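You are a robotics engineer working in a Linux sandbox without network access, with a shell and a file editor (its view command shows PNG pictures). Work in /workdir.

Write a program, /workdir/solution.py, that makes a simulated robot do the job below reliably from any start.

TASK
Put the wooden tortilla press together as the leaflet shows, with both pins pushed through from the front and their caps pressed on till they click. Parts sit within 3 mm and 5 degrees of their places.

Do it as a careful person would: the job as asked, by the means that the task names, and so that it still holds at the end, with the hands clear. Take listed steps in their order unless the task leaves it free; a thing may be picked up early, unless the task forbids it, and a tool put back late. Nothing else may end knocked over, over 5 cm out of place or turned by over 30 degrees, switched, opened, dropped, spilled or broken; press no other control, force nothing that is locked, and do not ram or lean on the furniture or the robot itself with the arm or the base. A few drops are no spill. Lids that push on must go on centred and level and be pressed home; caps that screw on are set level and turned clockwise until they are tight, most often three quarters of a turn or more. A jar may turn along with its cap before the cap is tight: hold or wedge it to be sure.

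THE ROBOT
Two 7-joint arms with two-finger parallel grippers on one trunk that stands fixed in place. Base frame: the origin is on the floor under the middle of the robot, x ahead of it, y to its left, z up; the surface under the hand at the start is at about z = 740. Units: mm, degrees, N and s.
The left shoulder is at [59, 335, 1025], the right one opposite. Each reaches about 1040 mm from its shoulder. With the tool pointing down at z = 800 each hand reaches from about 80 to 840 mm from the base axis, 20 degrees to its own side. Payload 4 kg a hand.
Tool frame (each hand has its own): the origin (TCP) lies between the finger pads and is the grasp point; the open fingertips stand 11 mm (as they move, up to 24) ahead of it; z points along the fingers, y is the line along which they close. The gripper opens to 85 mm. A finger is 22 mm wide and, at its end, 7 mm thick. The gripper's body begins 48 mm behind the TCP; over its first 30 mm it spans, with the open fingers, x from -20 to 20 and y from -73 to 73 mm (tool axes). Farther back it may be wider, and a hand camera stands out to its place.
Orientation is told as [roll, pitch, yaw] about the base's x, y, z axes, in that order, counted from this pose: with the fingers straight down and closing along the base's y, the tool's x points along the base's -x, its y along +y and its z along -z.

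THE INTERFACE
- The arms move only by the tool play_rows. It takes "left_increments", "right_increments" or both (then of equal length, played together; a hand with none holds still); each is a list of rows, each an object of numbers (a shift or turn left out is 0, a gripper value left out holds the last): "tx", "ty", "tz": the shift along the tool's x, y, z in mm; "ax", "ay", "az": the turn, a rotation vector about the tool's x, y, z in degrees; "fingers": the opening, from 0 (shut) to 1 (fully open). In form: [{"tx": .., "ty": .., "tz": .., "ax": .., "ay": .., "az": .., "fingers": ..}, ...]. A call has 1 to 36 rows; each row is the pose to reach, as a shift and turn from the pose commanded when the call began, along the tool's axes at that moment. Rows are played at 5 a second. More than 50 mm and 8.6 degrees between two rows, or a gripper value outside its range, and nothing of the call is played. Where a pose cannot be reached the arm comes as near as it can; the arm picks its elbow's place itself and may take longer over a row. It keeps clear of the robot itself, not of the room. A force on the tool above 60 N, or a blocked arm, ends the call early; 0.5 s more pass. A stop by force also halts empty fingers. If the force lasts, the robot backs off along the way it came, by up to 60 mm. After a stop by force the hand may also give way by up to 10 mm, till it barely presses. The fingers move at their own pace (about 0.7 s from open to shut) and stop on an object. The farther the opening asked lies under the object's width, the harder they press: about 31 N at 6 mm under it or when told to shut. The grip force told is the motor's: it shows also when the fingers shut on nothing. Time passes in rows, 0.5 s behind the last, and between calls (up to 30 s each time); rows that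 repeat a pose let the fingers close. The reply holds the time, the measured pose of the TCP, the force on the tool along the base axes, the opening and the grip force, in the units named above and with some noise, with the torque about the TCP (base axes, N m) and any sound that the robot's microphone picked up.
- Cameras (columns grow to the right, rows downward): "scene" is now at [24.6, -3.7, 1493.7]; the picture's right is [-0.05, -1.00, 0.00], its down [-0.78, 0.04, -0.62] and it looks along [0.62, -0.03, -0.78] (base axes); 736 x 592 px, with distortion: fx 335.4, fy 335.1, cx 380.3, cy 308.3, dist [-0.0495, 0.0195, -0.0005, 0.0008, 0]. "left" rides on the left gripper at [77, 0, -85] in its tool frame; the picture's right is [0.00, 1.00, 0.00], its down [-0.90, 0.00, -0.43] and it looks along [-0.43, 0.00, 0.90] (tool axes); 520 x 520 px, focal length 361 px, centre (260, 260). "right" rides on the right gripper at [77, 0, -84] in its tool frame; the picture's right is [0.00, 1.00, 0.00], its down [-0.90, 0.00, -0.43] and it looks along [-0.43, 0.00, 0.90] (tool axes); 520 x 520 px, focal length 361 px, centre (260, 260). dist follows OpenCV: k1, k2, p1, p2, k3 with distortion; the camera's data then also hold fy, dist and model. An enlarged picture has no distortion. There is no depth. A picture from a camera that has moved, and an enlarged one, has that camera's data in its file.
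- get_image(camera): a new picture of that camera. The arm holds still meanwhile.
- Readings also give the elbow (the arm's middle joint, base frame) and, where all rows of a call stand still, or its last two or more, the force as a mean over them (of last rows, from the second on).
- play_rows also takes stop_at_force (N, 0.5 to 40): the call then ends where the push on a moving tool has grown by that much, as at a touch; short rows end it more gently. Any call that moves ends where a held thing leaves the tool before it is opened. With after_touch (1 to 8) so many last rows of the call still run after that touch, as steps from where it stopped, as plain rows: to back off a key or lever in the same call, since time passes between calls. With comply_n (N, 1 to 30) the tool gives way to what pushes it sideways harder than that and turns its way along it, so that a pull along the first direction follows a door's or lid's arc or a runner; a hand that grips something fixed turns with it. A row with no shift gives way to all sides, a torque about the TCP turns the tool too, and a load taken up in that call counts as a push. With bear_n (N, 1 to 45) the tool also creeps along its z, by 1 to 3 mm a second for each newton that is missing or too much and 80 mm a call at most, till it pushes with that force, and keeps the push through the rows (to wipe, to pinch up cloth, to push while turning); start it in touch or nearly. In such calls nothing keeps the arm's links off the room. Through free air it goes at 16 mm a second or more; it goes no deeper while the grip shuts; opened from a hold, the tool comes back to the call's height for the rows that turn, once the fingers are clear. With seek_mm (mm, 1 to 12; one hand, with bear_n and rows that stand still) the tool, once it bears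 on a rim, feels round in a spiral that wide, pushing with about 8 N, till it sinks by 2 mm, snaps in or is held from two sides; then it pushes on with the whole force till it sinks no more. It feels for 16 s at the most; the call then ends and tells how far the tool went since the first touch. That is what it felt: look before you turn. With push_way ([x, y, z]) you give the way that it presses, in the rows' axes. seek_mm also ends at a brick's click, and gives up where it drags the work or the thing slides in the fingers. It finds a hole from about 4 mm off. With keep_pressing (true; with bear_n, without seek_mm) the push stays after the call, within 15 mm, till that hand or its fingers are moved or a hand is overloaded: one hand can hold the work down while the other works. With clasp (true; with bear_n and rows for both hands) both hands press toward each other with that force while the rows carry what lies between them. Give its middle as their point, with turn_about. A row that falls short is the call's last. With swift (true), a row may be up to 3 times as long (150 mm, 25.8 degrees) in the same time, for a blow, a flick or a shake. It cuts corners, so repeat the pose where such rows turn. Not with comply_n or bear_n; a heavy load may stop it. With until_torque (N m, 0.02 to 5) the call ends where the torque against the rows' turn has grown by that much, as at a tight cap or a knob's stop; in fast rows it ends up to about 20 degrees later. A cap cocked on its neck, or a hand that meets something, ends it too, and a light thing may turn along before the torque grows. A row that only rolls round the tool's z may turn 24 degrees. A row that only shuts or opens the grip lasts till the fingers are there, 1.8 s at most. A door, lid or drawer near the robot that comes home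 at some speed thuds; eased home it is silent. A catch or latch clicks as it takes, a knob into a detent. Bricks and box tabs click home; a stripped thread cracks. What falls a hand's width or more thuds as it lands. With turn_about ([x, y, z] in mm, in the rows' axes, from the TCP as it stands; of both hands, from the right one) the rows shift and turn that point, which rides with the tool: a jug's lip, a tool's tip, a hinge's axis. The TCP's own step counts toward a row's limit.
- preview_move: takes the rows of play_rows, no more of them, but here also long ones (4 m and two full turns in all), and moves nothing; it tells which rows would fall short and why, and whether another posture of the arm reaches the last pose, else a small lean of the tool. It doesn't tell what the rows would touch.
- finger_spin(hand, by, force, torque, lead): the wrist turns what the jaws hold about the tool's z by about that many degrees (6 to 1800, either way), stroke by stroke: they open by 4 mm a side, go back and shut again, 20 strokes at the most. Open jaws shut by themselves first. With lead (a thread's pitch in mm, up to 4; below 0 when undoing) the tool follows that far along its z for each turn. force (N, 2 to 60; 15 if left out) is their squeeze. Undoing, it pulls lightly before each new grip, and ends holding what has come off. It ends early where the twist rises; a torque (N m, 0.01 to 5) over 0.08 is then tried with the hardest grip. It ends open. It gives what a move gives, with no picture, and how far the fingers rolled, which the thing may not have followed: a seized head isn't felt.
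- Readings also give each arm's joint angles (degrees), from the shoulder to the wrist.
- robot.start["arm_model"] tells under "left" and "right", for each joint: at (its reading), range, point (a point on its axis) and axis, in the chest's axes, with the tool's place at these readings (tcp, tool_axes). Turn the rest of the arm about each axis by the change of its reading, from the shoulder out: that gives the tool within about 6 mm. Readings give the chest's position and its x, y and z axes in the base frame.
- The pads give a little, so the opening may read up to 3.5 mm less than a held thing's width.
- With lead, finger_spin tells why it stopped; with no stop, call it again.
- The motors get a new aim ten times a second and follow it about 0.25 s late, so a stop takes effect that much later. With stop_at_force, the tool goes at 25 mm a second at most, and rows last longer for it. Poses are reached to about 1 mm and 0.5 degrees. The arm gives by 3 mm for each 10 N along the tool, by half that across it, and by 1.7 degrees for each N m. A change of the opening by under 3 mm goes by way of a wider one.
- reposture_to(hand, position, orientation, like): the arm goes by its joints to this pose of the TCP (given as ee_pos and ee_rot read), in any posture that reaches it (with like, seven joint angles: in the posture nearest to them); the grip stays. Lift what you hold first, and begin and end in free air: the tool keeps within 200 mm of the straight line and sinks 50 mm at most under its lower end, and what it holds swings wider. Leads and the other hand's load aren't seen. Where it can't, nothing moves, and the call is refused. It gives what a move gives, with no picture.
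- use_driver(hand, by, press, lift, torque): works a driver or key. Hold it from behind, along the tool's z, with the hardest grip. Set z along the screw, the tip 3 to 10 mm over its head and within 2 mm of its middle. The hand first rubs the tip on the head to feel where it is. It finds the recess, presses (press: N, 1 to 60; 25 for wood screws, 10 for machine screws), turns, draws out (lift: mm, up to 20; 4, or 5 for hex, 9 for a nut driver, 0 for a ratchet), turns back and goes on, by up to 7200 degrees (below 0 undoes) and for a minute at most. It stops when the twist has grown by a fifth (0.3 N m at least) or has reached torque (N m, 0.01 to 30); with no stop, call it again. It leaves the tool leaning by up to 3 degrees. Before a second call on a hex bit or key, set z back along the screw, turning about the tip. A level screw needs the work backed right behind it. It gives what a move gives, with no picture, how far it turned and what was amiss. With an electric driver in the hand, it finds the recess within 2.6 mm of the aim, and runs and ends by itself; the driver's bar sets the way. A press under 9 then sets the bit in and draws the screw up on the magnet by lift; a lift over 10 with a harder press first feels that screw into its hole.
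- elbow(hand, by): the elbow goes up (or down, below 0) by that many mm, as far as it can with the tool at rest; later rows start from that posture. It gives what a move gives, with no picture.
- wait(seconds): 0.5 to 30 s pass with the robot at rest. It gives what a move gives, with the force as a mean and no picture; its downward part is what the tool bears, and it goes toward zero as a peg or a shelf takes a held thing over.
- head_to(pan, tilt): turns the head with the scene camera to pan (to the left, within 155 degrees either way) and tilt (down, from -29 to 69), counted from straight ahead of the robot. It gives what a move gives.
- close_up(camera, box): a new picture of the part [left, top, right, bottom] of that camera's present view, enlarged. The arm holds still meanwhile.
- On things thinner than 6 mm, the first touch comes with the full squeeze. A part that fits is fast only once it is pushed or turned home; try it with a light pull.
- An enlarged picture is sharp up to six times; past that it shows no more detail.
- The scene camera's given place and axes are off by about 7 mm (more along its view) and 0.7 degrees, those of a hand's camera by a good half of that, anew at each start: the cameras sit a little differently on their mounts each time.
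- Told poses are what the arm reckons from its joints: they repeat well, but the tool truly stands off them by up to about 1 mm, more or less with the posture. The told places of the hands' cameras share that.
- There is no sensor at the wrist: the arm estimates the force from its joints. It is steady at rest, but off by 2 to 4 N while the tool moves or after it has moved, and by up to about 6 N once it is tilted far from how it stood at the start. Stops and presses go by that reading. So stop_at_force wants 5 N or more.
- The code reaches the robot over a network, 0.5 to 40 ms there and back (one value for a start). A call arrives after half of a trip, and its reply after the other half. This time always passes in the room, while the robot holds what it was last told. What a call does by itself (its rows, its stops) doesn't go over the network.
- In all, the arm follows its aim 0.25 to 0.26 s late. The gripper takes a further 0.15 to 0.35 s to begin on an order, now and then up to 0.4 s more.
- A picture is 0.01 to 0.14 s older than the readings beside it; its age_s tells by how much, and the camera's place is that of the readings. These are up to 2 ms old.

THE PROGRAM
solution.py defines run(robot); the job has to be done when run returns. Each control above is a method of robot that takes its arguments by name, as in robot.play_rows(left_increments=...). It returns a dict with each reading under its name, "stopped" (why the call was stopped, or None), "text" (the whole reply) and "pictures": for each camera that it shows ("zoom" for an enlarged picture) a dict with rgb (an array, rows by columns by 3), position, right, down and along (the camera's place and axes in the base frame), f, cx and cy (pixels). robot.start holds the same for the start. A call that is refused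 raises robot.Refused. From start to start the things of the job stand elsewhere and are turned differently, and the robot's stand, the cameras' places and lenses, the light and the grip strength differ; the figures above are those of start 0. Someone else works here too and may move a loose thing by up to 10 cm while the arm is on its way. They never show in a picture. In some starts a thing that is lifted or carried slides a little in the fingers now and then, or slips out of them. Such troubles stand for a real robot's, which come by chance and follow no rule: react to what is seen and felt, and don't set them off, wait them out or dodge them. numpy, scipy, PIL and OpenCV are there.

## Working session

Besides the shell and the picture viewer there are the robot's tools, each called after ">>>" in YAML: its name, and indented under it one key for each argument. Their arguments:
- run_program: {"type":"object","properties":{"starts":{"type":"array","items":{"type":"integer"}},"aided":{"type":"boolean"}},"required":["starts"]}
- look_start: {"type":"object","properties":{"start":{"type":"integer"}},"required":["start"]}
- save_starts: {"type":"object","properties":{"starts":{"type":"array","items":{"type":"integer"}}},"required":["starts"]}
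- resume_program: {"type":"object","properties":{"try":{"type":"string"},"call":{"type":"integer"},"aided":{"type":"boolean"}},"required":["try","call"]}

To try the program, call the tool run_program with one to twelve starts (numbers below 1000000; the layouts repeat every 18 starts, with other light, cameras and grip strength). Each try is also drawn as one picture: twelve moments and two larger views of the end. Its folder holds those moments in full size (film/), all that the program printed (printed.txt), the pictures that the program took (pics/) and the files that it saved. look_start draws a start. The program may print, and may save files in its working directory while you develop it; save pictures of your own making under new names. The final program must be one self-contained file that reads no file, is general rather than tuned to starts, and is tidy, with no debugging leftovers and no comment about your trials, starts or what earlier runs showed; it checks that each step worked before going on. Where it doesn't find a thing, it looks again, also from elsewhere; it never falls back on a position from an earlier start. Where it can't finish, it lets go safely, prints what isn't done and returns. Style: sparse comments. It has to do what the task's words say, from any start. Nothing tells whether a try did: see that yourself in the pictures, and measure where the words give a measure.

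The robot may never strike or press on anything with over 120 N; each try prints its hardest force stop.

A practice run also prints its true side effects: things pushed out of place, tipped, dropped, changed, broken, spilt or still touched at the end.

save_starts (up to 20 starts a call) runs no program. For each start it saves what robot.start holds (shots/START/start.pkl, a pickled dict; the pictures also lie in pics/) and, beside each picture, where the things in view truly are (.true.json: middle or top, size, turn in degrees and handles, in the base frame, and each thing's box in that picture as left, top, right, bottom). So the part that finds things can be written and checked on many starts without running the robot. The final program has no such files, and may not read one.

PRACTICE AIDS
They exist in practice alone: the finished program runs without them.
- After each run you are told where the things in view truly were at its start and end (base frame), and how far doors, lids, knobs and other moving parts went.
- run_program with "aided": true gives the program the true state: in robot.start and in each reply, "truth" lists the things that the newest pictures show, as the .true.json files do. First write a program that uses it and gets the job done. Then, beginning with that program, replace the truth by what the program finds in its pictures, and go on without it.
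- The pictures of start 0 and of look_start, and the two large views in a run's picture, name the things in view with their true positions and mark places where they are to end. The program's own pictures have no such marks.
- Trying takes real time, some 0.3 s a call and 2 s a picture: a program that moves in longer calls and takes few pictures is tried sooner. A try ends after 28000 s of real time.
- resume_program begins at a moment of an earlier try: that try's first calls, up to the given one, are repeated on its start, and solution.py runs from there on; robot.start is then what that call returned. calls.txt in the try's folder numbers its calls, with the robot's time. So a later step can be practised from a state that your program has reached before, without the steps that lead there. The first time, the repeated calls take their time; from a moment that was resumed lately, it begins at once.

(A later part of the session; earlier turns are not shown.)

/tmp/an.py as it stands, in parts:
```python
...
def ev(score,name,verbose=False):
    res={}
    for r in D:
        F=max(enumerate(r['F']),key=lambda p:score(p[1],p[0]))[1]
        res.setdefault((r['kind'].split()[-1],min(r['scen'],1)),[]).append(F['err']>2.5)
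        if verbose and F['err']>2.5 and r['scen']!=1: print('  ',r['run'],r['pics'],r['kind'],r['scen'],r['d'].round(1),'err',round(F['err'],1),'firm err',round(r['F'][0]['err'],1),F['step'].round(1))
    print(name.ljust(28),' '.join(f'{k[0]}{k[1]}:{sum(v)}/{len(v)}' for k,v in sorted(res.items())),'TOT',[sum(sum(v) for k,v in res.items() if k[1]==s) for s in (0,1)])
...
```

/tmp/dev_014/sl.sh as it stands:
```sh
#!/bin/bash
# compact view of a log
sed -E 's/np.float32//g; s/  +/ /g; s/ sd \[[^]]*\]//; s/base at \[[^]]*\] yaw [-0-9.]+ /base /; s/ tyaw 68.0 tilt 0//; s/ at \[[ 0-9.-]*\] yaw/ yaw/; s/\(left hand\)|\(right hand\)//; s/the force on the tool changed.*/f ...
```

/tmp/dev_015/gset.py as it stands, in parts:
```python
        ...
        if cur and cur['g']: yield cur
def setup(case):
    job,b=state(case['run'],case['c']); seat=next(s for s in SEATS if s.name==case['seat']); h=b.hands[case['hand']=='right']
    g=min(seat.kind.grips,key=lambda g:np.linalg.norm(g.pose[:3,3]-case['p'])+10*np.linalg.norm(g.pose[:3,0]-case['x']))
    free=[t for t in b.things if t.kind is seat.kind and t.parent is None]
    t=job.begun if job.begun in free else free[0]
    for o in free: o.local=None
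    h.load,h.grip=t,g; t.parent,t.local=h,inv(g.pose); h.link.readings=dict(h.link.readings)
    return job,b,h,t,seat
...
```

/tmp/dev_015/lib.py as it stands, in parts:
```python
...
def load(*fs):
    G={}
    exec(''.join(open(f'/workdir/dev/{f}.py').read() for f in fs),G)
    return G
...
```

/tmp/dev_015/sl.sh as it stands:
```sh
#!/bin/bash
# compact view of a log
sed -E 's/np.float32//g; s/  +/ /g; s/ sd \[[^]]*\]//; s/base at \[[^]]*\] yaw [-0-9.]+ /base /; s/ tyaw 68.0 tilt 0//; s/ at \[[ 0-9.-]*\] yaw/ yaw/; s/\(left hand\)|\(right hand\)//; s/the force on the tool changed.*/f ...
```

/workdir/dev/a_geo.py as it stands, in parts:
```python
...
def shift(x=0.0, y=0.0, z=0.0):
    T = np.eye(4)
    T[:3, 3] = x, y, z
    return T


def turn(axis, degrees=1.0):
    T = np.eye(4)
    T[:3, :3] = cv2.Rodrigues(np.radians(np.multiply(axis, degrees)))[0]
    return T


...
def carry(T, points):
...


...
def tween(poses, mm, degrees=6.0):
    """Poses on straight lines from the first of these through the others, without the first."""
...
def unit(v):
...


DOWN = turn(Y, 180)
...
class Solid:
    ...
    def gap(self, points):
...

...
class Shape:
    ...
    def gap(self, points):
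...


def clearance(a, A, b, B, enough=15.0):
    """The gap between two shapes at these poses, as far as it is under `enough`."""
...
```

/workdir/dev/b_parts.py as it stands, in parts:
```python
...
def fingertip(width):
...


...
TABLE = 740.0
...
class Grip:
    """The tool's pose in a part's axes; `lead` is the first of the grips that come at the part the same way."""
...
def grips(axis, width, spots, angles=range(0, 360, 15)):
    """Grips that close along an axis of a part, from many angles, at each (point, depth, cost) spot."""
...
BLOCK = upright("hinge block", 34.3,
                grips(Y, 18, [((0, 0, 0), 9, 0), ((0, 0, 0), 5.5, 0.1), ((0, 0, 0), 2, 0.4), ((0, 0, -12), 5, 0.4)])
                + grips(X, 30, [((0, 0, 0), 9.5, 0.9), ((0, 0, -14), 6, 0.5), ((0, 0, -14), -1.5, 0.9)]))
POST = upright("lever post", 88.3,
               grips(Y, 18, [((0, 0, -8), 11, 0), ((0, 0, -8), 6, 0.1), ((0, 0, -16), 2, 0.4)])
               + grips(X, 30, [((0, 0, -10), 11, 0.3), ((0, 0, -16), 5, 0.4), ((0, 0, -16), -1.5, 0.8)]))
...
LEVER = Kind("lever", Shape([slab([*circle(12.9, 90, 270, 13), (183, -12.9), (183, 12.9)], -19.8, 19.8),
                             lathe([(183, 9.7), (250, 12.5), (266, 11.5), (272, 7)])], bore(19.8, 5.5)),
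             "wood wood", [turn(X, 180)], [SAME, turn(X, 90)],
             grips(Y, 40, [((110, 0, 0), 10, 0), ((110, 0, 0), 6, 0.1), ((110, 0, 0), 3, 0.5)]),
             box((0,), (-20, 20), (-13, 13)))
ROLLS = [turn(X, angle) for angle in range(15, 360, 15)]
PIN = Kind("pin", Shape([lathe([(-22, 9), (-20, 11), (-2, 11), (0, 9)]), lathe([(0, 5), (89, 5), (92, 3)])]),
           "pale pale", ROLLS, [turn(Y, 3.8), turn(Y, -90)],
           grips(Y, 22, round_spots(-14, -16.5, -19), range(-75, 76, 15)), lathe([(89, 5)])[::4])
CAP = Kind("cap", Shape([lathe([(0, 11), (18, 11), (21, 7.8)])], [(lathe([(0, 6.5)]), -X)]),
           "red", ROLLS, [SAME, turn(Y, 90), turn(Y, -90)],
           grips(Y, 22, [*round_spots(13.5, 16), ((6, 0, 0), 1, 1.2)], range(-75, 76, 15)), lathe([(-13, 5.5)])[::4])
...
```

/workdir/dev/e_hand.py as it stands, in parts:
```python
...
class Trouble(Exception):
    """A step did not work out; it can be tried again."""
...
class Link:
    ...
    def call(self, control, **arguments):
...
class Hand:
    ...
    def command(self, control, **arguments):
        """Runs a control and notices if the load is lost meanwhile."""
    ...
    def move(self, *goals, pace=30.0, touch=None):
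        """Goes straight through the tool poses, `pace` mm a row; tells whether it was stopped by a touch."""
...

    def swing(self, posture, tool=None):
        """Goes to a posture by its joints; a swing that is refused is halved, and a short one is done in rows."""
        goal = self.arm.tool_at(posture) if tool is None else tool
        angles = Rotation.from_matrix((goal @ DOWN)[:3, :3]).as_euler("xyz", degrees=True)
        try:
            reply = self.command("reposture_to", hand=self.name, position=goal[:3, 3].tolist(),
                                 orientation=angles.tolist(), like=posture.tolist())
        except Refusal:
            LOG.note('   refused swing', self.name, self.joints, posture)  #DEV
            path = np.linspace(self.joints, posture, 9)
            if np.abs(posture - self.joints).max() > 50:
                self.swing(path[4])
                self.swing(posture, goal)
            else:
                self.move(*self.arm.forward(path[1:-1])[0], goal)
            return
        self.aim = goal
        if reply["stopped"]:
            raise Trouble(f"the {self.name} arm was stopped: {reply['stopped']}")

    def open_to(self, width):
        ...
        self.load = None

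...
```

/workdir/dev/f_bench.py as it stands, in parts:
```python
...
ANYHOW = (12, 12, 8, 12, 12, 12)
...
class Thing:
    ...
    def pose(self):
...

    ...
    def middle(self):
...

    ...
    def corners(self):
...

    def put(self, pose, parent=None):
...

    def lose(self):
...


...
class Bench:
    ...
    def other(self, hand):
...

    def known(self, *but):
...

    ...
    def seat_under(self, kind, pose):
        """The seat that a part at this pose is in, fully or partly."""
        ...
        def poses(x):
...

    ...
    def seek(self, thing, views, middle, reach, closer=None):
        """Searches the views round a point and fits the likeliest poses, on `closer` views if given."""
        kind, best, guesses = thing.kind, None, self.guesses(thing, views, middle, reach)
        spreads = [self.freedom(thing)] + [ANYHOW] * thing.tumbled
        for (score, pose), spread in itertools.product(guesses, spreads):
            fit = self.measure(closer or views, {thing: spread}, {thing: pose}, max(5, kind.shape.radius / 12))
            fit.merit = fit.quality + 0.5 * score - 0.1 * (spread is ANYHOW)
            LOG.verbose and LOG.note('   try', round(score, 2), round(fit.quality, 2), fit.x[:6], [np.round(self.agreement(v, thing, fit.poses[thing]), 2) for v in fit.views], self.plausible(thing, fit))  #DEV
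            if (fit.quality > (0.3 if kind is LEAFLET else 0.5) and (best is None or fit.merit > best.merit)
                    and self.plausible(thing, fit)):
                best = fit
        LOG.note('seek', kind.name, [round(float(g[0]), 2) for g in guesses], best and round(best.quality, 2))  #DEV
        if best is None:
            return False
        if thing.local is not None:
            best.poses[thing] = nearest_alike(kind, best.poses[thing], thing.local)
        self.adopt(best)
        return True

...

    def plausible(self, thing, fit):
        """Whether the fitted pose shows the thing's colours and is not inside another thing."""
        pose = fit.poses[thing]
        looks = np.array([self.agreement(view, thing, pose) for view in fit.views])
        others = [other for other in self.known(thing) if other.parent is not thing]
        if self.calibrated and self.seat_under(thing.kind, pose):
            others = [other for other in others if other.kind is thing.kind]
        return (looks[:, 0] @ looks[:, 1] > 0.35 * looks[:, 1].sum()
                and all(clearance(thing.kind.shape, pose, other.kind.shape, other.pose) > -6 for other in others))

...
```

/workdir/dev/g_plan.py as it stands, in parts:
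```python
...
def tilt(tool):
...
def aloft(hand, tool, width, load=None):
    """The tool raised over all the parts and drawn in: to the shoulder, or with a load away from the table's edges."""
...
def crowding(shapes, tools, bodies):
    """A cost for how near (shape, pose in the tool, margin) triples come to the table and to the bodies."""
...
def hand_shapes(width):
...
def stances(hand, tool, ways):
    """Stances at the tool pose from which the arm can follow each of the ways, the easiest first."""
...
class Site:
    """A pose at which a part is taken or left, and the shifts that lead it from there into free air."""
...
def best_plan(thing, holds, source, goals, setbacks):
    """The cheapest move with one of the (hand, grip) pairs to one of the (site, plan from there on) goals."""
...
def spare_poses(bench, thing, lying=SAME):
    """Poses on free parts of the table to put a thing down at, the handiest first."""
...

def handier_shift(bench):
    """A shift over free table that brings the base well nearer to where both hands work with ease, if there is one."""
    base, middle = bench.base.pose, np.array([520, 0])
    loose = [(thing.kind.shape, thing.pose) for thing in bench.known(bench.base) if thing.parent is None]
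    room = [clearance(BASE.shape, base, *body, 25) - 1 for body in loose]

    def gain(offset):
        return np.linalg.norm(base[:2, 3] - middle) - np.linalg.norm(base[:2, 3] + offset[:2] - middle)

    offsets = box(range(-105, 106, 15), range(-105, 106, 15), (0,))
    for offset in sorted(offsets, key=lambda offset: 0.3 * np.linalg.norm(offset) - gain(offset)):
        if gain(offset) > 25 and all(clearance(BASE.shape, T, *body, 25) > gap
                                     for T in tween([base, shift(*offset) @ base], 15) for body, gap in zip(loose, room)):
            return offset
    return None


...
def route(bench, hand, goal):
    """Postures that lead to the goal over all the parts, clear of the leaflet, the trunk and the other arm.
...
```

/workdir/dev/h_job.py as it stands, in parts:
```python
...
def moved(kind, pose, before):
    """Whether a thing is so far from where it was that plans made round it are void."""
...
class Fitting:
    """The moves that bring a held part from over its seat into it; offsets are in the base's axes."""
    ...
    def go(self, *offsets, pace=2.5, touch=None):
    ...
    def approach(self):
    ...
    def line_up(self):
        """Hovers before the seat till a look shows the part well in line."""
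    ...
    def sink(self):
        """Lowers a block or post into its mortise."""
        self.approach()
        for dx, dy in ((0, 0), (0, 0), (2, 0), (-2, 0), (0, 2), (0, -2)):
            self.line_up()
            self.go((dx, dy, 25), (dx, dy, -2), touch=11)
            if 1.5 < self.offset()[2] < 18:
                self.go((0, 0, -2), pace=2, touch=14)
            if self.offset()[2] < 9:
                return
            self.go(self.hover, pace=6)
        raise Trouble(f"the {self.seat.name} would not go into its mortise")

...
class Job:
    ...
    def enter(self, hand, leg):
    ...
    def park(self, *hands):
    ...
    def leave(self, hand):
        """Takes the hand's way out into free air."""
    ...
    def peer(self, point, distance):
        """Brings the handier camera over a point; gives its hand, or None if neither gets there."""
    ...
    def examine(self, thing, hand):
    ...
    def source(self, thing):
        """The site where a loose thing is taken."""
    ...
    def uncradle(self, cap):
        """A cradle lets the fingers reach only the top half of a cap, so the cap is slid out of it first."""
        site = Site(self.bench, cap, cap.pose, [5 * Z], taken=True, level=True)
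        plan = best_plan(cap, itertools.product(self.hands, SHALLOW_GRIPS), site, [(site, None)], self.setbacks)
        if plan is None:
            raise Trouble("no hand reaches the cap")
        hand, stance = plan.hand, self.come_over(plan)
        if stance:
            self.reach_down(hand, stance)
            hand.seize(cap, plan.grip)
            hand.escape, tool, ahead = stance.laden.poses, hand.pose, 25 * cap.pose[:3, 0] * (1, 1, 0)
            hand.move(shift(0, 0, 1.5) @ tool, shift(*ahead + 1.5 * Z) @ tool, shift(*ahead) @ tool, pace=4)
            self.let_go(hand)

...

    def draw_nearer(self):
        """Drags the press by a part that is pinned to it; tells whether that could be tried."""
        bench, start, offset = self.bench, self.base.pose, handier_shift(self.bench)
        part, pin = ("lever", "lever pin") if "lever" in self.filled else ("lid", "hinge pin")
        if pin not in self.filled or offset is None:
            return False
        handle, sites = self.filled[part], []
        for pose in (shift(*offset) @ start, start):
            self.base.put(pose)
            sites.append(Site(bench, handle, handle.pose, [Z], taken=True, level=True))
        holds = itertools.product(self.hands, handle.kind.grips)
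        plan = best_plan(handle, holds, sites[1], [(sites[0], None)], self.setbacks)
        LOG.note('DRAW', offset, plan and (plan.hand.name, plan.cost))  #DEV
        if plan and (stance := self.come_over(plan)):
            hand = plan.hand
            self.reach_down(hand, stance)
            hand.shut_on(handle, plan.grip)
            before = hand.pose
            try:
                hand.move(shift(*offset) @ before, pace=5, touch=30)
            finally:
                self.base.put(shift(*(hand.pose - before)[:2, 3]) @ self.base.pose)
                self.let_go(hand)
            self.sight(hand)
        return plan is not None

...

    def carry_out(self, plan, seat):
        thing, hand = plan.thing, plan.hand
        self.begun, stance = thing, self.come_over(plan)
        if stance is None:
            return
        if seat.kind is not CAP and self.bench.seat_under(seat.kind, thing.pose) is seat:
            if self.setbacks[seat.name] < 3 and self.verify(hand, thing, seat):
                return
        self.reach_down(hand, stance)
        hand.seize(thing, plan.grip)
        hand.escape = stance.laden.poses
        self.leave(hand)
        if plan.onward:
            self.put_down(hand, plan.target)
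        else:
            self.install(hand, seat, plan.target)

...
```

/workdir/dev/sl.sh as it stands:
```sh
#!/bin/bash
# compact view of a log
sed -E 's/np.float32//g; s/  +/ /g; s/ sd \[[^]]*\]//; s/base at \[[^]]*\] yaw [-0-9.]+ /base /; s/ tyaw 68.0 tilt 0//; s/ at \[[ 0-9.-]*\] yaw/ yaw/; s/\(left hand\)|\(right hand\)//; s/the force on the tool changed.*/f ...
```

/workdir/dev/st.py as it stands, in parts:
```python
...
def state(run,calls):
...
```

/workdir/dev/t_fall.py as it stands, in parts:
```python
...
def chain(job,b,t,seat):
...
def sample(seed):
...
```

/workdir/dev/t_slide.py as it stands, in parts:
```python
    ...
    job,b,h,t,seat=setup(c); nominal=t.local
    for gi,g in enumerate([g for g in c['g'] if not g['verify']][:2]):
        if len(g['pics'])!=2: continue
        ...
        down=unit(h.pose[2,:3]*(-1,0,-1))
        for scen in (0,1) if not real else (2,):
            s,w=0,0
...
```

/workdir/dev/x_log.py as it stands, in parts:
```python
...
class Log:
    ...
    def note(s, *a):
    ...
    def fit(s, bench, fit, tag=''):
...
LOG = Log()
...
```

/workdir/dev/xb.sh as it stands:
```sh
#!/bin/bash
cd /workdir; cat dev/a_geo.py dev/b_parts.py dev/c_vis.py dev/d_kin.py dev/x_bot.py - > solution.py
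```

```bash
cd /workdir/dev; export PYTHONPATH=$PYTHONPATH:.; python3 - <<'E'
s=open('gset.py').read()
s=s.replace("def setup(case):\n    job,b=state(case['run'],case['c']);","MOUNTS=pickle.load(open('/tmp/w/mounts.pkl','rb')) if os.path.exists('/tmp/w/mounts.pkl') else {}\ndef setup(case):\n    job,b=state(case['run'],case['c'])\n    for h in b.hands: h.camera.mount=MOUNTS.get((case['run'],h.name),h.camera.mount)\n    pass;")
open('gset.py','w').write(s)
s=open('t_slide.py').read()
s=s.replace("if not g['verify']][:2])","if not g['verify']][:2])").replace("for scen in (0,1) if not real else (2,):","for scen in ((0,1) if gi==(ci//2)%2 else (0,)) if not real else (2,):")
open('t_slide.py','w').write(s)
E
(nohup python3 t_slide.py 0 > /tmp/s0.txt 2>&1 &); (nohup python3 t_slide.py 1 > /tmp/s1.txt 2>&1 &); cat /tmp/an.py; sleep 20; cat /tmp/s0.txt
```

```text
import pickle,numpy as np
np.set_printoptions(precision=2,suppress=True,linewidth=200)
D=[r for i in (0,1) for r in pickle.load(open(f'/tmp/w/slide{i}.pkl','rb'))]
def support(F,tol=.6,floor=.15,miss=1.,sw=1.,cap=1.):
    tot=[]
    for P in F['pts']:
        hit=(np.abs(P[:,0])<np.maximum(tol,1/P[:,2]))*np.minimum(1,2*P[:,1]); w=floor+np.minimum(np.hypot(P[:,3],P[:,4]),cap)
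        tot.append((w*(hit-miss*(1-hit))).sum())
    return tot[0]+sw*tot[1]
def share(F):
    P=np.vstack(F['pts']); return ((np.abs(P[:,0])<np.maximum(.5,1/P[:,2]))*np.minimum(1,2*P[:,1])).sum()/max(len(P),15)
def ev(score,name,verbose=False):
    res={}
    for r in D:
        F=max(enumerate(r['F']),key=lambda p:score(p[1],p[0]))[1]
        res.setdefault((r['kind'].split()[-1],min(r['scen'],1)),[]).append(F['err']>2.5)
        if verbose and F['err']>2.5 and r['scen']!=1: print('  ',r['run'],r['pics'],r['kind'],r['scen'],r['d'].round(1),'err',round(F['err'],1),'firm err',round(r['F'][0]['err'],1),F['step'].round(1))
    print(name.ljust(28),' '.join(f'{k[0]}{k[1]}:{sum(v)}/{len(v)}' for k,v in sorted(res.items())),'TOT',[sum(sum(v) for k,v in res.items() if k[1]==s) for s in (0,1)])
if __name__=='__main__':
    ev(lambda F,i:-F['err'],'oracle'); ev(lambda F,i:-i,'firm')
    ev(lambda F,i:share(F)-.15*(i>0),'share')
    for miss in (0.3,.6,1):
      for pen in (3,6,10):
        ev(lambda F,i:support(F,miss=miss)-pen*(i>0),f'sup miss{miss} pen{pen}')
```

```bash
cd /workdir/dev; L=/workdir/runs/015_start16/log.txt; n=$(grep -n "would not go" $L | head -1 | cut -d: -f1); ./sl.sh $L | sed -n "$((n-62)),$((n))p" | grep -v sight | cut -c1-190 | head -42
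```

```text
[33 t61] seek leaflet [0.43, 0.4, 0.34, 0.3, 0.29, 0.29, 0.29] 0.7
[33 t61] fit ['scene14'] q 0.70 [0.7] leaflet yaw 168.7 dx [ 1.1 -4.2 5.4 0.1 0.5 2.3] sh 0.70/266
[33 t61] seek lever post [0.59, 0.52, 0.5, 0.49, 0.47, 0.44, 0.43] 0.77
[33 t61] fit ['scene15', 'scene16', 'scene17'] q 0.77 [0.79 0.76 0 ] lever post yaw 110.0 dx [ 1.5 0.1 0 0 0. -5.6] sh 0.77/172 ERR [ 0.4 -1.3 -0.5] tyaw -75.0 tilt 0
[33 t61] seek lever post [0.5] 0.62
[33 t61] fit ['scene15', 'scene16', 'scene17'] q 0.62 [0.62 0.62 0 ] lever post yaw 33.7 dx [-0.5 -1.4 0 0 0 -4.9] sh 0.62/100 ERR [ 2.6 -2.5 -0.5] tyaw 44.0 tilt 0
[33 t61] seek hinge block [0.69, 0.63, 0.59, 0.59, 0.58, 0.54, 0.44] 1.0
[33 t61] fit ['scene15', 'scene16', 'scene17'] q 1.00 [1. 1. 0.] hinge block yaw 32.1 dx [-0.1 -0.8 0 0 0. -3.9] sh 1.00/62 ERR [ 1.9 -0.3 -0.5] tyaw 30.0 tilt 0
[33 t61] seek hinge block [0.72, 0.67, 0.63, 0.63, 0.59] 0.81
[33 t61] fit ['scene15', 'scene16', 'scene17'] q 0.81 [0.79 0.82 0 ] hinge block yaw 160.9 dx [-1. 0.9 0 0 0 -9.8] sh 0.81/144 ERR [ 0.5 -0.6 -0.5] tyaw 158.0 tilt 0
[33 t61] === ADVANCE back hinge block real 144 cpu 21
[33 t61] PLAN back hinge block left 0.4 tilts 0.0 0.01 grip [0 0 14.71] [-1. 0 -0.] 
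[37 t87] fit ['left19'] q 1.00 [1.] hinge block yaw 157.8 dx [ 0.6 0.5 0.1 0 0 -3.1] sh 1.00/58 ERR [ 1.1 -0.2 -0.4] tyaw 158.0 tilt 0
[44 t106] fit ['left20', 'scene21'] q 0.92 [0.98 0.89] base dx [-0.1 0.1 0 0 0 0 ] sh 0.93/600 ERR [ 0.7 0 -0.1] tyaw 97.0 tilt 0
 hinge block yaw -83.2 dx [-0.3 0.2 -0.2 -0.1 -0.1 0.1] sh 0.79/72 ERR [ 0 0.9 -0.3] tyaw -83.0 tilt 0
[45 t111] go [ 0 0. 31.] at [-0.13 0 30.81] F [-2.3 0.17 -1.4 ] False
[47 t111] fit ['left22', 'scene23'] q 0.84 [0.75 0.88] base dx [ 0.4 0 -0.1 0 0 0 ] sh 0.86/552 ERR [ 1.2 -0.2 -0.4] tyaw 97.0 tilt 0
 hinge block yaw -83.1 dx [0 0.1 0 0 0 0 ] sh 0.68/68 ERR [-0.2 1.5 0.1] tyaw -83.0 tilt 0
[48 t112] go [ 0 0. 31.] at [ 0.65 0.29 31.48] F [-0.79 -3.23 -2. ] False
[49 t114] ! play_rows stopped in row 8 : force
[49 t114] go [ 0 0. -2.] at [-0.58 0.33 21.28] F [-1.41 -0.84 0.6 ] True
[50 t116] go [ 0 0. 31.] at [ 0.71 -0.14 31.28] F [-0.22 -1.89 -1.8 ] False
[52 t116] fit ['left24', 'scene25'] q 0.85 [0.85 0.85] base dx [0 0 0 0 0. 0.] sh 0.88/551 ERR [ 0.6 -0.5 -0.4] tyaw 97.0 tilt 0
 hinge block yaw -83.1 dx [0 0.1 0 0 0 0 ] sh 0.64/69 ERR [-0.6 1.1 0.3] tyaw -83.0 tilt 0
[53 t117] go [ 0 0. 31.] at [ 0.46 0.29 31.1 ] F [-1.64 -1.92 -0.7 ] False
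[54 t119] ! play_rows stopped in row 8 : force
[54 t119] go [ 0 0. -2.] at [-0.43 0.07 21.6 ] F [-0.98 -2.3 -0.6 ] True
[55 t120] go [ 0 0. 31.] at [ 0.62 0.16 30.6 ] F [ 1.23 -1.56 0.6 ] False
[57 t120] fit ['left26', 'scene27'] q 0.89 [0.93 0.88] base dx [-0.1 0 -0.1 0 0 0 ] sh 0.91/553 ERR [-0.2 -0.3 -0.6] tyaw 97.0 tilt 0
 hinge block yaw -83.5 dx [-0.2 0.1 -0.1 0 -0.1 0 ] sh 0.75/68 ERR [ 0.2 0.7 -0.3] tyaw -84.0 tilt 0
[58 t121] go [ 0 0. 31.] at [ 1.15 -0.05 30.64] F [ 1.4 -0.97 0.9 ] False
[59 t123] ! play_rows stopped in row 7 : force
[59 t123] go [ 2. 0 -2.] at [ 2.36 0.2 23.04] F [-1.24 -1.97 0.9 ] True
[60 t124] go [ 0 0. 31.] at [ 0.14 -0.93 30.94] F [-0.71 -3.44 -2.2 ] False
[62 t124] slid? [-0.19 0.05 -0.04 -0.01 -0.08 0.03] 0.62 0.56 [-1.06 0.09 0.39 -0.02 -0.69 0.05] 0.6 0.71 True
[62 t124] fit ['left28', 'scene29'] q 0.89 [0.87 0.89] base dx [0 0 0 0 0. 0.] sh 0.91/552 ERR [-0.2 -0.3 -0.6] tyaw 97.0 tilt 0
 hinge block yaw -83.1 dx [-1.1 0.1 0.4 0 -0.7 0.1] sh 0.71/65 ERR [ 0.4 -0.7 -0.6] tyaw -83.0 tilt 0
[63 t126] go [ 0 0. 31.] at [ 0.23 -0.78 30.76] F [-0.63 -1.94 -0.7 ] False
[64 t128] ! play_rows stopped in row 8 : force
[64 t128] go [-2. 0 -2.] at [-1.06 -0.38 20.07] F [ 1.8 -0.92 -2.2 ] True
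[65 t129] go [ 0 0. 31.] at [-0.57 0.17 32.26] F [-0.26 -1.38 -1.7 ] False
[67 t129] slid? [ 0.02 -0.03 0.02 0.03 0.04 0 ] 0.6 0.69 [-0.26 -0.02 0.19 0.02 0.64 0 ] 0.58 0.7 False
```

```bash
cd /workdir/dev; export PYTHONPATH=$PYTHONPATH:.; cat > /tmp/ed.py <<'E'
def sub(f,a,b,n=1):
    f='/workdir/dev/'+f; s=open(f).read(); assert s.count(a)>=1,(f,a); open(f,'w').write(s.replace(a,b,n))
E
PYTHONPATH=$PYTHONPATH:/tmp python3 - <<'E'
from ed import sub
sub('e_hand.py','''    def swing(self, posture, tool=None):''','''    def feel_down(self):
        """Presses the load straight down and spirals till it sinks into a hole."""
        reply = self.command("play_rows", **{self.name + "_increments": [{"tz": 0.0}] * 3}, bear_n=14, seek_mm=4,
                             push_way=(-self.pose[2, :3]).tolist())
        LOG.note('   feel', reply['text'][:400].replace(chr(10), ' | '))  #DEV
        self.aim = self.pose

    def swing(self, posture, tool=None):''')
sub('h_job.py','''        """Lowers a block or post into its mortise."""
        self.approach()
        for dx, dy in ((0, 0), (0, 0), (2, 0), (-2, 0), (0, 2), (0, -2)):
            self.line_up()
            self.go((dx, dy, 25), (dx, dy, -2), touch=11)
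            if 1.5 < self.offset()[2] < 18:
                self.go((0, 0, -2), pace=2, touch=14)
''','''        """Lowers a block or post into its mortise, feeling round for it if the rim is met."""
        self.approach()
        for _ in range(3):
            self.line_up()
            self.go((0, 0, 25), (0, 0, -2), touch=11)
            if self.offset()[2] > 18:
                self.hand.feel_down()
            if 1.5 < self.offset()[2] < 18:
                self.go((*self.offset()[:2], -2), pace=2, touch=14)
''')
sub('f_bench.py','''            fit.merit = fit.quality + 0.5 * score - 0.1 * (spread is ANYHOW)
''','''            fit.merit = fit.quality + 0.5 * score
            if spread is ANYHOW:
                fit.merit -= 0.1 + 0.04 * self.unsupported(thing, fit.poses[thing])
''')
sub('f_bench.py','''    def plausible(self, thing, fit):''','''    def unsupported(self, thing, pose):
        """By how much the thing would float, or lie in the table, at this pose."""
        height = carry(pose, thing.kind.shape.corners)[:, 2].min() - TABLE
        return max(-height, min(height, *(clearance(thing.kind.shape, pose, *body) for body in self.bodies(thing))), 0)

    def plausible(self, thing, fit):''')
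sub('b_parts.py','''             grips(Y, 40, [((110, 0, 0), 10, 0), ((110, 0, 0), 6, 0.1), ((110, 0, 0), 3, 0.5)]),
''','''             grips(Y, 40, [((110, 0, 0), 10, 0), ((110, 0, 0), 6, 0.1), ((110, 0, 0), 3, 0.5)])
             + [Grip(turn(X, roll) @ grip.pose, grip.width, grip.cost)
                for grip in grips(Y, 21, [((202, 0, 0), 4.5, 9)], (-15, 0, 15)) for roll in (60, 120, 240, 300)],
''')
sub('g_plan.py','''def handier_shift(bench):''','''def plan_drag(bench, thing):
    """The hand and stance with which the shut fingertips can draw a hemmed-in thing towards free table, if any."""
    shape, bodies, options = thing.kind.shape, bench.bodies(thing), []

    def room(offset):
        T = shift(*offset) @ thing.pose
        return (sum(min(gap, 3 * gap) for gap in (clearance(shape, T, *body, 50) for body in bodies))
                + min(100, -bench.table.gap(carry(T, shape.corners)).max())
                - 0.3 * min(np.linalg.norm((hand.hub - T[:3, 3])[:2]) for hand in bench.hands))

    offset = max((45 * turn(Z, angle)[:3, 0] for angle in range(0, 360, 20)), key=lambda way: room(way / 3) + room(way))
    top = shift(*thing.middle[:2], thing.corners[:, 2].max())
    for hand, slant, roll in itertools.product(bench.hands, (0, 25), range(0, 360, 30)):
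        way = turn(unit(np.cross(top[:3, 3] - hand.arm.shoulder, Z)), slant) @ turn(Z, roll) @ DOWN
        tool = top @ way @ shift(0, 0, -fingertip(0))
        end = shift(*offset) @ tool
        ways = [shift(0, 0, 12) @ tool, aloft(hand, shift(0, 0, 40) @ tool, 0)], [end, aloft(hand, shift(0, 0, 40) @ end, 0)]
        cost = crowding(hand_shapes(0), tween([ways[0][1], tool, *ways[1]], 15), bodies)
        if cost < np.inf and (stance := next(stances(hand, tool, ways), None)):
            options.append((cost + stance.cost + slant / 25, hand, stance))
    return min(options, key=lambda option: option[0])[1:] if options else None


def handier_shift(bench):''')
sub('h_job.py','''    def draw_nearer(self):''','''    def drag(self, thing):
        """Presses the shut fingertips on a thing that can't be gripped where it lies, and draws it aside."""
        hand, stance = plan_drag(self.bench, thing) or (None, None)
        LOG.note('DRAG', thing.kind.name, hand and (hand.name, stance.laden.poses[0][:3, 3] - stance.tool[:3, 3]))  #DEV
        if hand:
            self.park(self.bench.other(hand))
            hand.open_to(0)
            self.enter(hand, stance.empty)
            hand.escape = stance.empty.poses
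            hand.move(hand.escape[0], pace=15)
            hand.move(shift(0, 0, -6) @ stance.tool, pace=2, touch=7)
            press = shift(0, 0, hand.pose[2, 3] - stance.tool[2, 3] - 1.5)
            hand.escape = stance.laden.poses[1:]
            try:
                hand.move(press @ stance.tool, press @ stance.laden.poses[0], pace=3)
            finally:
                thing.lose()
            self.leave(hand)

    def draw_nearer(self):''')
sub('h_job.py','''        if plan is None:
            self.begun = None
            for thing in parts:
                if hand := self.peer(thing.middle, 260):
                    self.examine(thing, hand)
            raise Trouble(f"there is no way to bring the {seat.name} to its seat")
''','''        if plan is None:
            self.begun = None
            self.loosen(parts[0])
            raise Trouble(f"there was no way to bring the {seat.name} to its seat")
''')
sub('h_job.py','''    def carry_out(self, plan, seat):''','''    def loosen(self, thing):
        """Takes a closer look at a thing that no grip suits, and shifts it if it does lie as was thought."""
        before = thing.pose
        if hand := self.peer(thing.middle, 260):
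            self.examine(thing, hand)
        if thing.local is not None and not moved(thing.kind, thing.pose, before):
            self.drag(thing)

    def carry_out(self, plan, seat):''')
E
cat > /tmp/t1.py <<'E'
from t_fall import *
for seed in (13,14,27,43,61,64,74,76):
    job,b,t,seat,txt=sample(seed); r=plan_drag(b,t)
    if r and t.kind is not LEVER:
        off=r[1].laden.poses[0][:3,3]-r[1].tool[:3,3]; txt+=f' drag {r[0].name} {off.round()} tilt {tilt(r[1].tool):.0f} '; t.put(shift(*off)@t.pose)
    print(txt,chain(job,b,t,seat) if t.pose[2,0]<.9 or t.kind is not PIN else '',flush=True)
E
python3 /tmp/t1.py
```

```text
13 L16 lever pin on pin rest at [ 402. -236.  807.] up [1. 0. 0.] gap 16 pin rest: drag right [42. 15.  0.] tilt 0  
14 L2 lever on table at [619. 500. 760.] up [ 0. -1.  0.] gap 40 base: NONE
27 L0 hinge pin on pin rest at [ 475. -226.  807.] up [1. 0. 0.] gap 1 pin: drag right [ 34. -29.   0.] tilt 0  
43 L9 hinge pin on lid at [682. -54. 803.] up [ 0.  0. -1.] gap 12 lid: drag right [-22. -39.   0.] tilt 0  r2.0/11>15 
61 L7 front hinge block on table at [548.  97. 749.] up [0. 1. 0.] gap 11 lever post: NONE
64 L9 lever cap on table at [ 622. -413.  750.] up [1. 0. 0.] gap 1 pin rest: drag right [42. 15.  0.] tilt 0  r9.8/60>30 r3.3/0>30 
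74 L3 lever pin on table at [ 383. -199.  797.] up [1. 0. 0.] gap 6 base: drag right [-42.  15.   0.] tilt 0  
76 L10 lever on table at [294. 341. 760.] up [0. 1. 0.] gap 40 base: l12.6/30>60 
```

```bash
cd /workdir/dev; export PYTHONPATH=$PYTHONPATH:.:/tmp; python3 - <<'E'
from ed import sub
sub('h_job.py','''        """Takes a closer look at a thing that no grip suits, and shifts it if it does lie as was thought."""
        before = thing.pose
        if hand := self.peer(thing.middle, 260):
            self.examine(thing, hand)
        if thing.local is not None and not moved(thing.kind, thing.pose, before):
            self.drag(thing)
''','''        """Takes a closer look at a thing that no grip suits; then moves a neighbour away, or else the thing itself."""
        bench, before = self.bench, thing.pose
        if hand := self.peer(thing.middle, 260):
            self.examine(thing, hand)
        if thing.local is None or moved(thing.kind, thing.pose, before):
            return
        for other in bench.known(thing):
            if other.parent is None and clearance(thing.kind.shape, before, other.kind.shape, other.pose, 45) < 45:
                holds = list(itertools.product(self.hands, other.kind.grips))
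                poses = itertools.islice(spare_poses(bench, other), 20) if holds and not other.kind.round else ()
                goals = [(Site(bench, other, pose), None) for pose in poses]
                if goals and (plan := best_plan(other, holds, self.source(other), goals, self.setbacks)):
                    return self.carry_out(plan)
        self.drag(thing)
''')
sub('h_job.py','''    def carry_out(self, plan, seat):
''','''    def carry_out(self, plan, seat=None):
''')
sub('h_job.py','''        if seat.kind is not CAP and self.bench.seat_under(seat.kind, thing.pose) is seat:''','''        if seat and seat.kind is not CAP and self.bench.seat_under(seat.kind, thing.pose) is seat:''')
sub('h_job.py','''        if plan.onward:
            self.put_down''','''        if plan.onward or not seat:
            self.put_down''')
E
cat /tmp/s0.txt /tmp/s1.txt; python3 -c "
import pickle
for i in (0,1): D=pickle.load(open(f'/tmp/w/slide{i}.pkl','rb')); print(len(D),D[-1]['ci'])"
```

```text
39 52
41 55
```

```bash
cd /workdir/dev; cp x_extra.py old/x_extra_1.py; cat > x_extra.py <<'E'

# practice only: drops and misalignments to exercise the recovery
_rng = [None]; _drops = Counter()
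def _chance(hand):
    if _rng[0] is None: _rng[0] = np.random.default_rng(int(abs(hand.link.robot.start['pictures']['scene']['position'][0]) * 1000 + hand.link.robot.start['pictures']['scene']['rgb'].sum()))
    return _rng[0]
P_DROP = {'hinge block': .3, 'lever post': .3, 'lid': .3, 'lever': .4, 'pin': .25, 'cap': .2}
_travel = Job.travel
def _drop(hand):
    rng = _chance(hand); v = rng.normal(0, 5, 2); kind = hand.load.kind; _drops[hand.load] += 1
    LOG.note('INJECT drop', kind.name, hand.load.middle)
    d = np.r_[v, 0] @ hand.pose[:3, :3]
    rows = [dict(tx=float(d[0] * i), ty=float(d[1] * i), tz=float(d[2] * i), fingers=(hand.grip.width + 6) / 85) for i in range(1, 6)]
    hand.link.call('play_rows', **{hand.name + '_increments': rows})
    hand.aim = hand.pose
    hand.command('play_rows', **{hand.name + '_increments': [{'fingers': 0.0}] * 3})
def _trav(self, hand, posture, tool=None):
    rng = _chance(hand)
    if hand.load and not _drops[hand.load] and sum(_drops.values()) < 4 and not getattr(hand.load, 'spared', False):
        hand.load.spared = True
        if rng.random() < P_DROP[hand.load.kind.name]:
            f = rng.choice([0, 0, rng.random(), rng.random()])
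            if f:
                stop = route(self.bench, hand, posture)[0]; q = hand.joints + f * (stop - hand.joints)
                if np.abs(q - hand.joints).max() > 3: hand.swing(q)
            _drop(hand)
    _travel(self, hand, posture, tool)
Job.travel = _trav
_go = Fitting.go
def _go2(self, *offsets, **k):
    rng = _chance(self.hand)
    if self.seat.kind in (BLOCK, POST) and len(offsets) == 2 and offsets[0] == (0, 0, 25) and not hasattr(self, 'off') and rng.random() < .4:
        a = rng.uniform(0, 6.3); self.off = rng.uniform(1.5, 3.2) * np.array([np.cos(a), np.sin(a), 0]); LOG.note('INJECT offset', self.off)
        offsets = [np.add(o, self.off) for o in offsets]
    return _go(self, *offsets, **k)
Fitting.go = _go2
E
sleep 560; python3 -c "
import pickle
for i in (0,1): D=pickle.load(open(f'/tmp/w/slide{i}.pkl','rb')); print(len(D),D[-1]['ci'])"
```

```text
172 162
174 165
```

```bash
sleep 215; cat /tmp/s0.txt /tmp/s1.txt; cd /tmp; cat > /tmp/an3.py <<'E'
from an import *
def sh(F,v=None,tol=.6):
    P=np.vstack(F['pts']) if v is None else F['pts'][v]
    return ((np.abs(P[:,0])<np.maximum(tol,1/P[:,2]))*np.minimum(1,2*P[:,1])).sum()/max(len(P),12)
import collections
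if __name__=='__main__':
  R=collections.defaultdict(list)
  for r in D:
    if r['scen']==0: F=r['F'][0]; R[r['kind']].append([sh(F,0),sh(F),F['err'],np.abs(F['x']/(0.7, 0.4, 0.7, 0.5, 0.7, 0.5)).max(),F['agree'][0][0],len(F['pts'][0])])
  for k,v in R.items(): v=np.array(v); print(k.ljust(12),len(v),'min',v.min(0),'p10',np.percentile(v,10,axis=0),'med',np.median(v,0),'max',v.max(0)[2:4])
  ev(lambda F,i:-F['err'],'oracle'); ev(lambda F,i:-i,'firm')
  for pen in (.1,.15,.2,.25):
    ev(lambda F,i:sh(F)-pen*(i>0),f'share {pen}')
    ev(lambda F,i:sh(F)+.2*F['agree'][0][0]-pen*(i>0),f'share+ag {pen}')
    ev(lambda F,i:sh(F)+.2*(F['agree'][0][0]+F['agree'][1][0])-pen*(i>0),f'share+ag2 {pen}')
E
python3 an3.py
```

```text
done
hinge block  69 min [ 0.33  0.34  0.03  0.04  0.53 18.  ] p10 [ 0.73  0.64  0.07  0.06  0.61 18.  ] med [ 0.9   0.88  0.17  0.17  0.83 39.  ] max [0.51 0.54]
lever post   59 min [ 0.13  0.76  0.08  0.09  0.27 19.  ] p10 [ 0.71  0.84  0.15  0.15  0.47 21.  ] med [ 0.91  0.93  0.32  0.26  0.81 72.  ] max [1.16 0.86]
lid          25 min [  0.54   0.69   0.31   0.31   0.61 190.  ] p10 [  0.78   0.81   0.38   0.48   0.69 193.  ] med [  0.91   0.88   0.63   0.71   0.83 244.  ] max [1.55 1.99]
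cap          50 min [ 0.    0.12  0.02  0.02  0.47 20.  ] p10 [ 0.15  0.29  0.07  0.1   0.67 20.  ] med [ 0.95  0.72  0.18  0.23  0.76 20.  ] max [0.78 0.93]
pin          59 min [ 0.66  0.69  0.12  0.13  0.51 51.  ] p10 [ 0.77  0.77  0.2   0.18  0.74 74.8 ] med [ 0.95  0.93  0.44  0.32  0.89 78.  ] max [1.27 0.86]
lever        20 min [ 0.6   0.59  0.3   0.23  0.19 95.  ] p10 [  0.68   0.7    0.4    0.28   0.76 117.5 ] med [  0.84   0.77   0.6    0.6    0.96 201.  ] max [1.31 1.21]
oracle                       block0:0/69 block1:1/44 cap0:0/50 cap1:0/26 lever0:0/20 lever1:0/17 lid0:0/25 lid1:0/15 pin0:0/59 pin1:0/27 post0:0/59 post1:1/31 TOT [np.int64(0), np.int64(2)]
firm                         block0:0/69 block1:42/44 cap0:0/50 cap1:23/26 lever0:0/20 lever1:15/17 lid0:0/25 lid1:14/15 pin0:0/59 pin1:25/27 post0:0/59 post1:31/31 TOT [np.int64(0), np.int64(150)]
share 0.1                    block0:7/69 block1:7/44 cap0:7/50 cap1:4/26 lever0:3/20 lever1:7/17 lid0:0/25 lid1:0/15 pin0:2/59 pin1:1/27 post0:2/59 post1:4/31 TOT [np.int64(21), np.int64(23)]
share+ag 0.1                 block0:8/69 block1:8/44 cap0:6/50 cap1:5/26 lever0:3/20 lever1:7/17 lid0:0/25 lid1:0/15 pin0:2/59 pin1:1/27 post0:2/59 post1:3/31 TOT [np.int64(21), np.int64(24)]
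share+ag2 0.1                block0:10/69 block1:8/44 cap0:5/50 cap1:5/26 lever0:3/20 lever1:7/17 lid0:0/25 lid1:0/15 pin0:2/59 pin1:2/27 post0:3/59 post1:4/31 TOT [np.int64(23), np.int64(26)]
share 0.15                   block0:6/69 block1:7/44 cap0:6/50 cap1:4/26 lever0:3/20 lever1:7/17 lid0:0/25 lid1:0/15 pin0:1/59 pin1:1/27 post0:0/59 post1:8/31 TOT [np.int64(16), np.int64(27)]
share+ag 0.15                block0:7/69 block1:8/44 cap0:5/50 cap1:5/26 lever0:3/20 lever1:7/17 lid0:0/25 lid1:0/15 pin0:1/59 pin1:1/27 post0:0/59 post1:5/31 TOT [np.int64(16), np.int64(26)]
share+ag2 0.15               block0:9/69 block1:8/44 cap0:4/50 cap1:5/26 lever0:3/20 lever1:7/17 lid0:0/25 lid1:0/15 pin0:1/59 pin1:2/27 post0:1/59 post1:6/31 TOT [np.int64(18), np.int64(28)]
share 0.2                    block0:6/69 block1:9/44 cap0:4/50 cap1:5/26 lever0:2/20 lever1:7/17 lid0:0/25 lid1:0/15 pin0:1/59 pin1:1/27 post0:0/59 post1:11/31 TOT [np.int64(13), np.int64(33)]
share+ag 0.2                 block0:7/69 block1:10/44 cap0:3/50 cap1:5/26 lever0:2/20 lever1:7/17 lid0:0/25 lid1:0/15 pin0:0/59 pin1:1/27 post0:0/59 post1:8/31 TOT [np.int64(12), np.int64(31)]
share+ag2 0.2                block0:9/69 block1:10/44 cap0:2/50 cap1:5/26 lever0:2/20 lever1:7/17 lid0:0/25 lid1:0/15 pin0:0/59 pin1:2/27 post0:1/59 post1:9/31 TOT [np.int64(14), np.int64(33)]
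share 0.25                   block0:5/69 block1:10/44 cap0:3/50 cap1:5/26 lever0:1/20 lever1:7/17 lid0:0/25 lid1:0/15 pin0:0/59 pin1:2/27 post0:0/59 post1:13/31 TOT [np.int64(9), np.int64(37)]
share+ag 0.25                block0:4/69 block1:11/44 cap0:3/50 cap1:5/26 lever0:1/20 lever1:7/17 lid0:0/25 lid1:0/15 pin0:0/59 pin1:2/27 post0:0/59 post1:12/31 TOT [np.int64(8), np.int64(37)]
share+ag2 0.25               block0:6/69 block1:10/44 cap0:2/50 cap1:5/26 lever0:1/20 lever1:7/17 lid0:0/25 lid1:0/15 pin0:0/59 pin1:3/27 post0:0/59 post1:11/31 TOT [np.int64(9), np.int64(36)]
```

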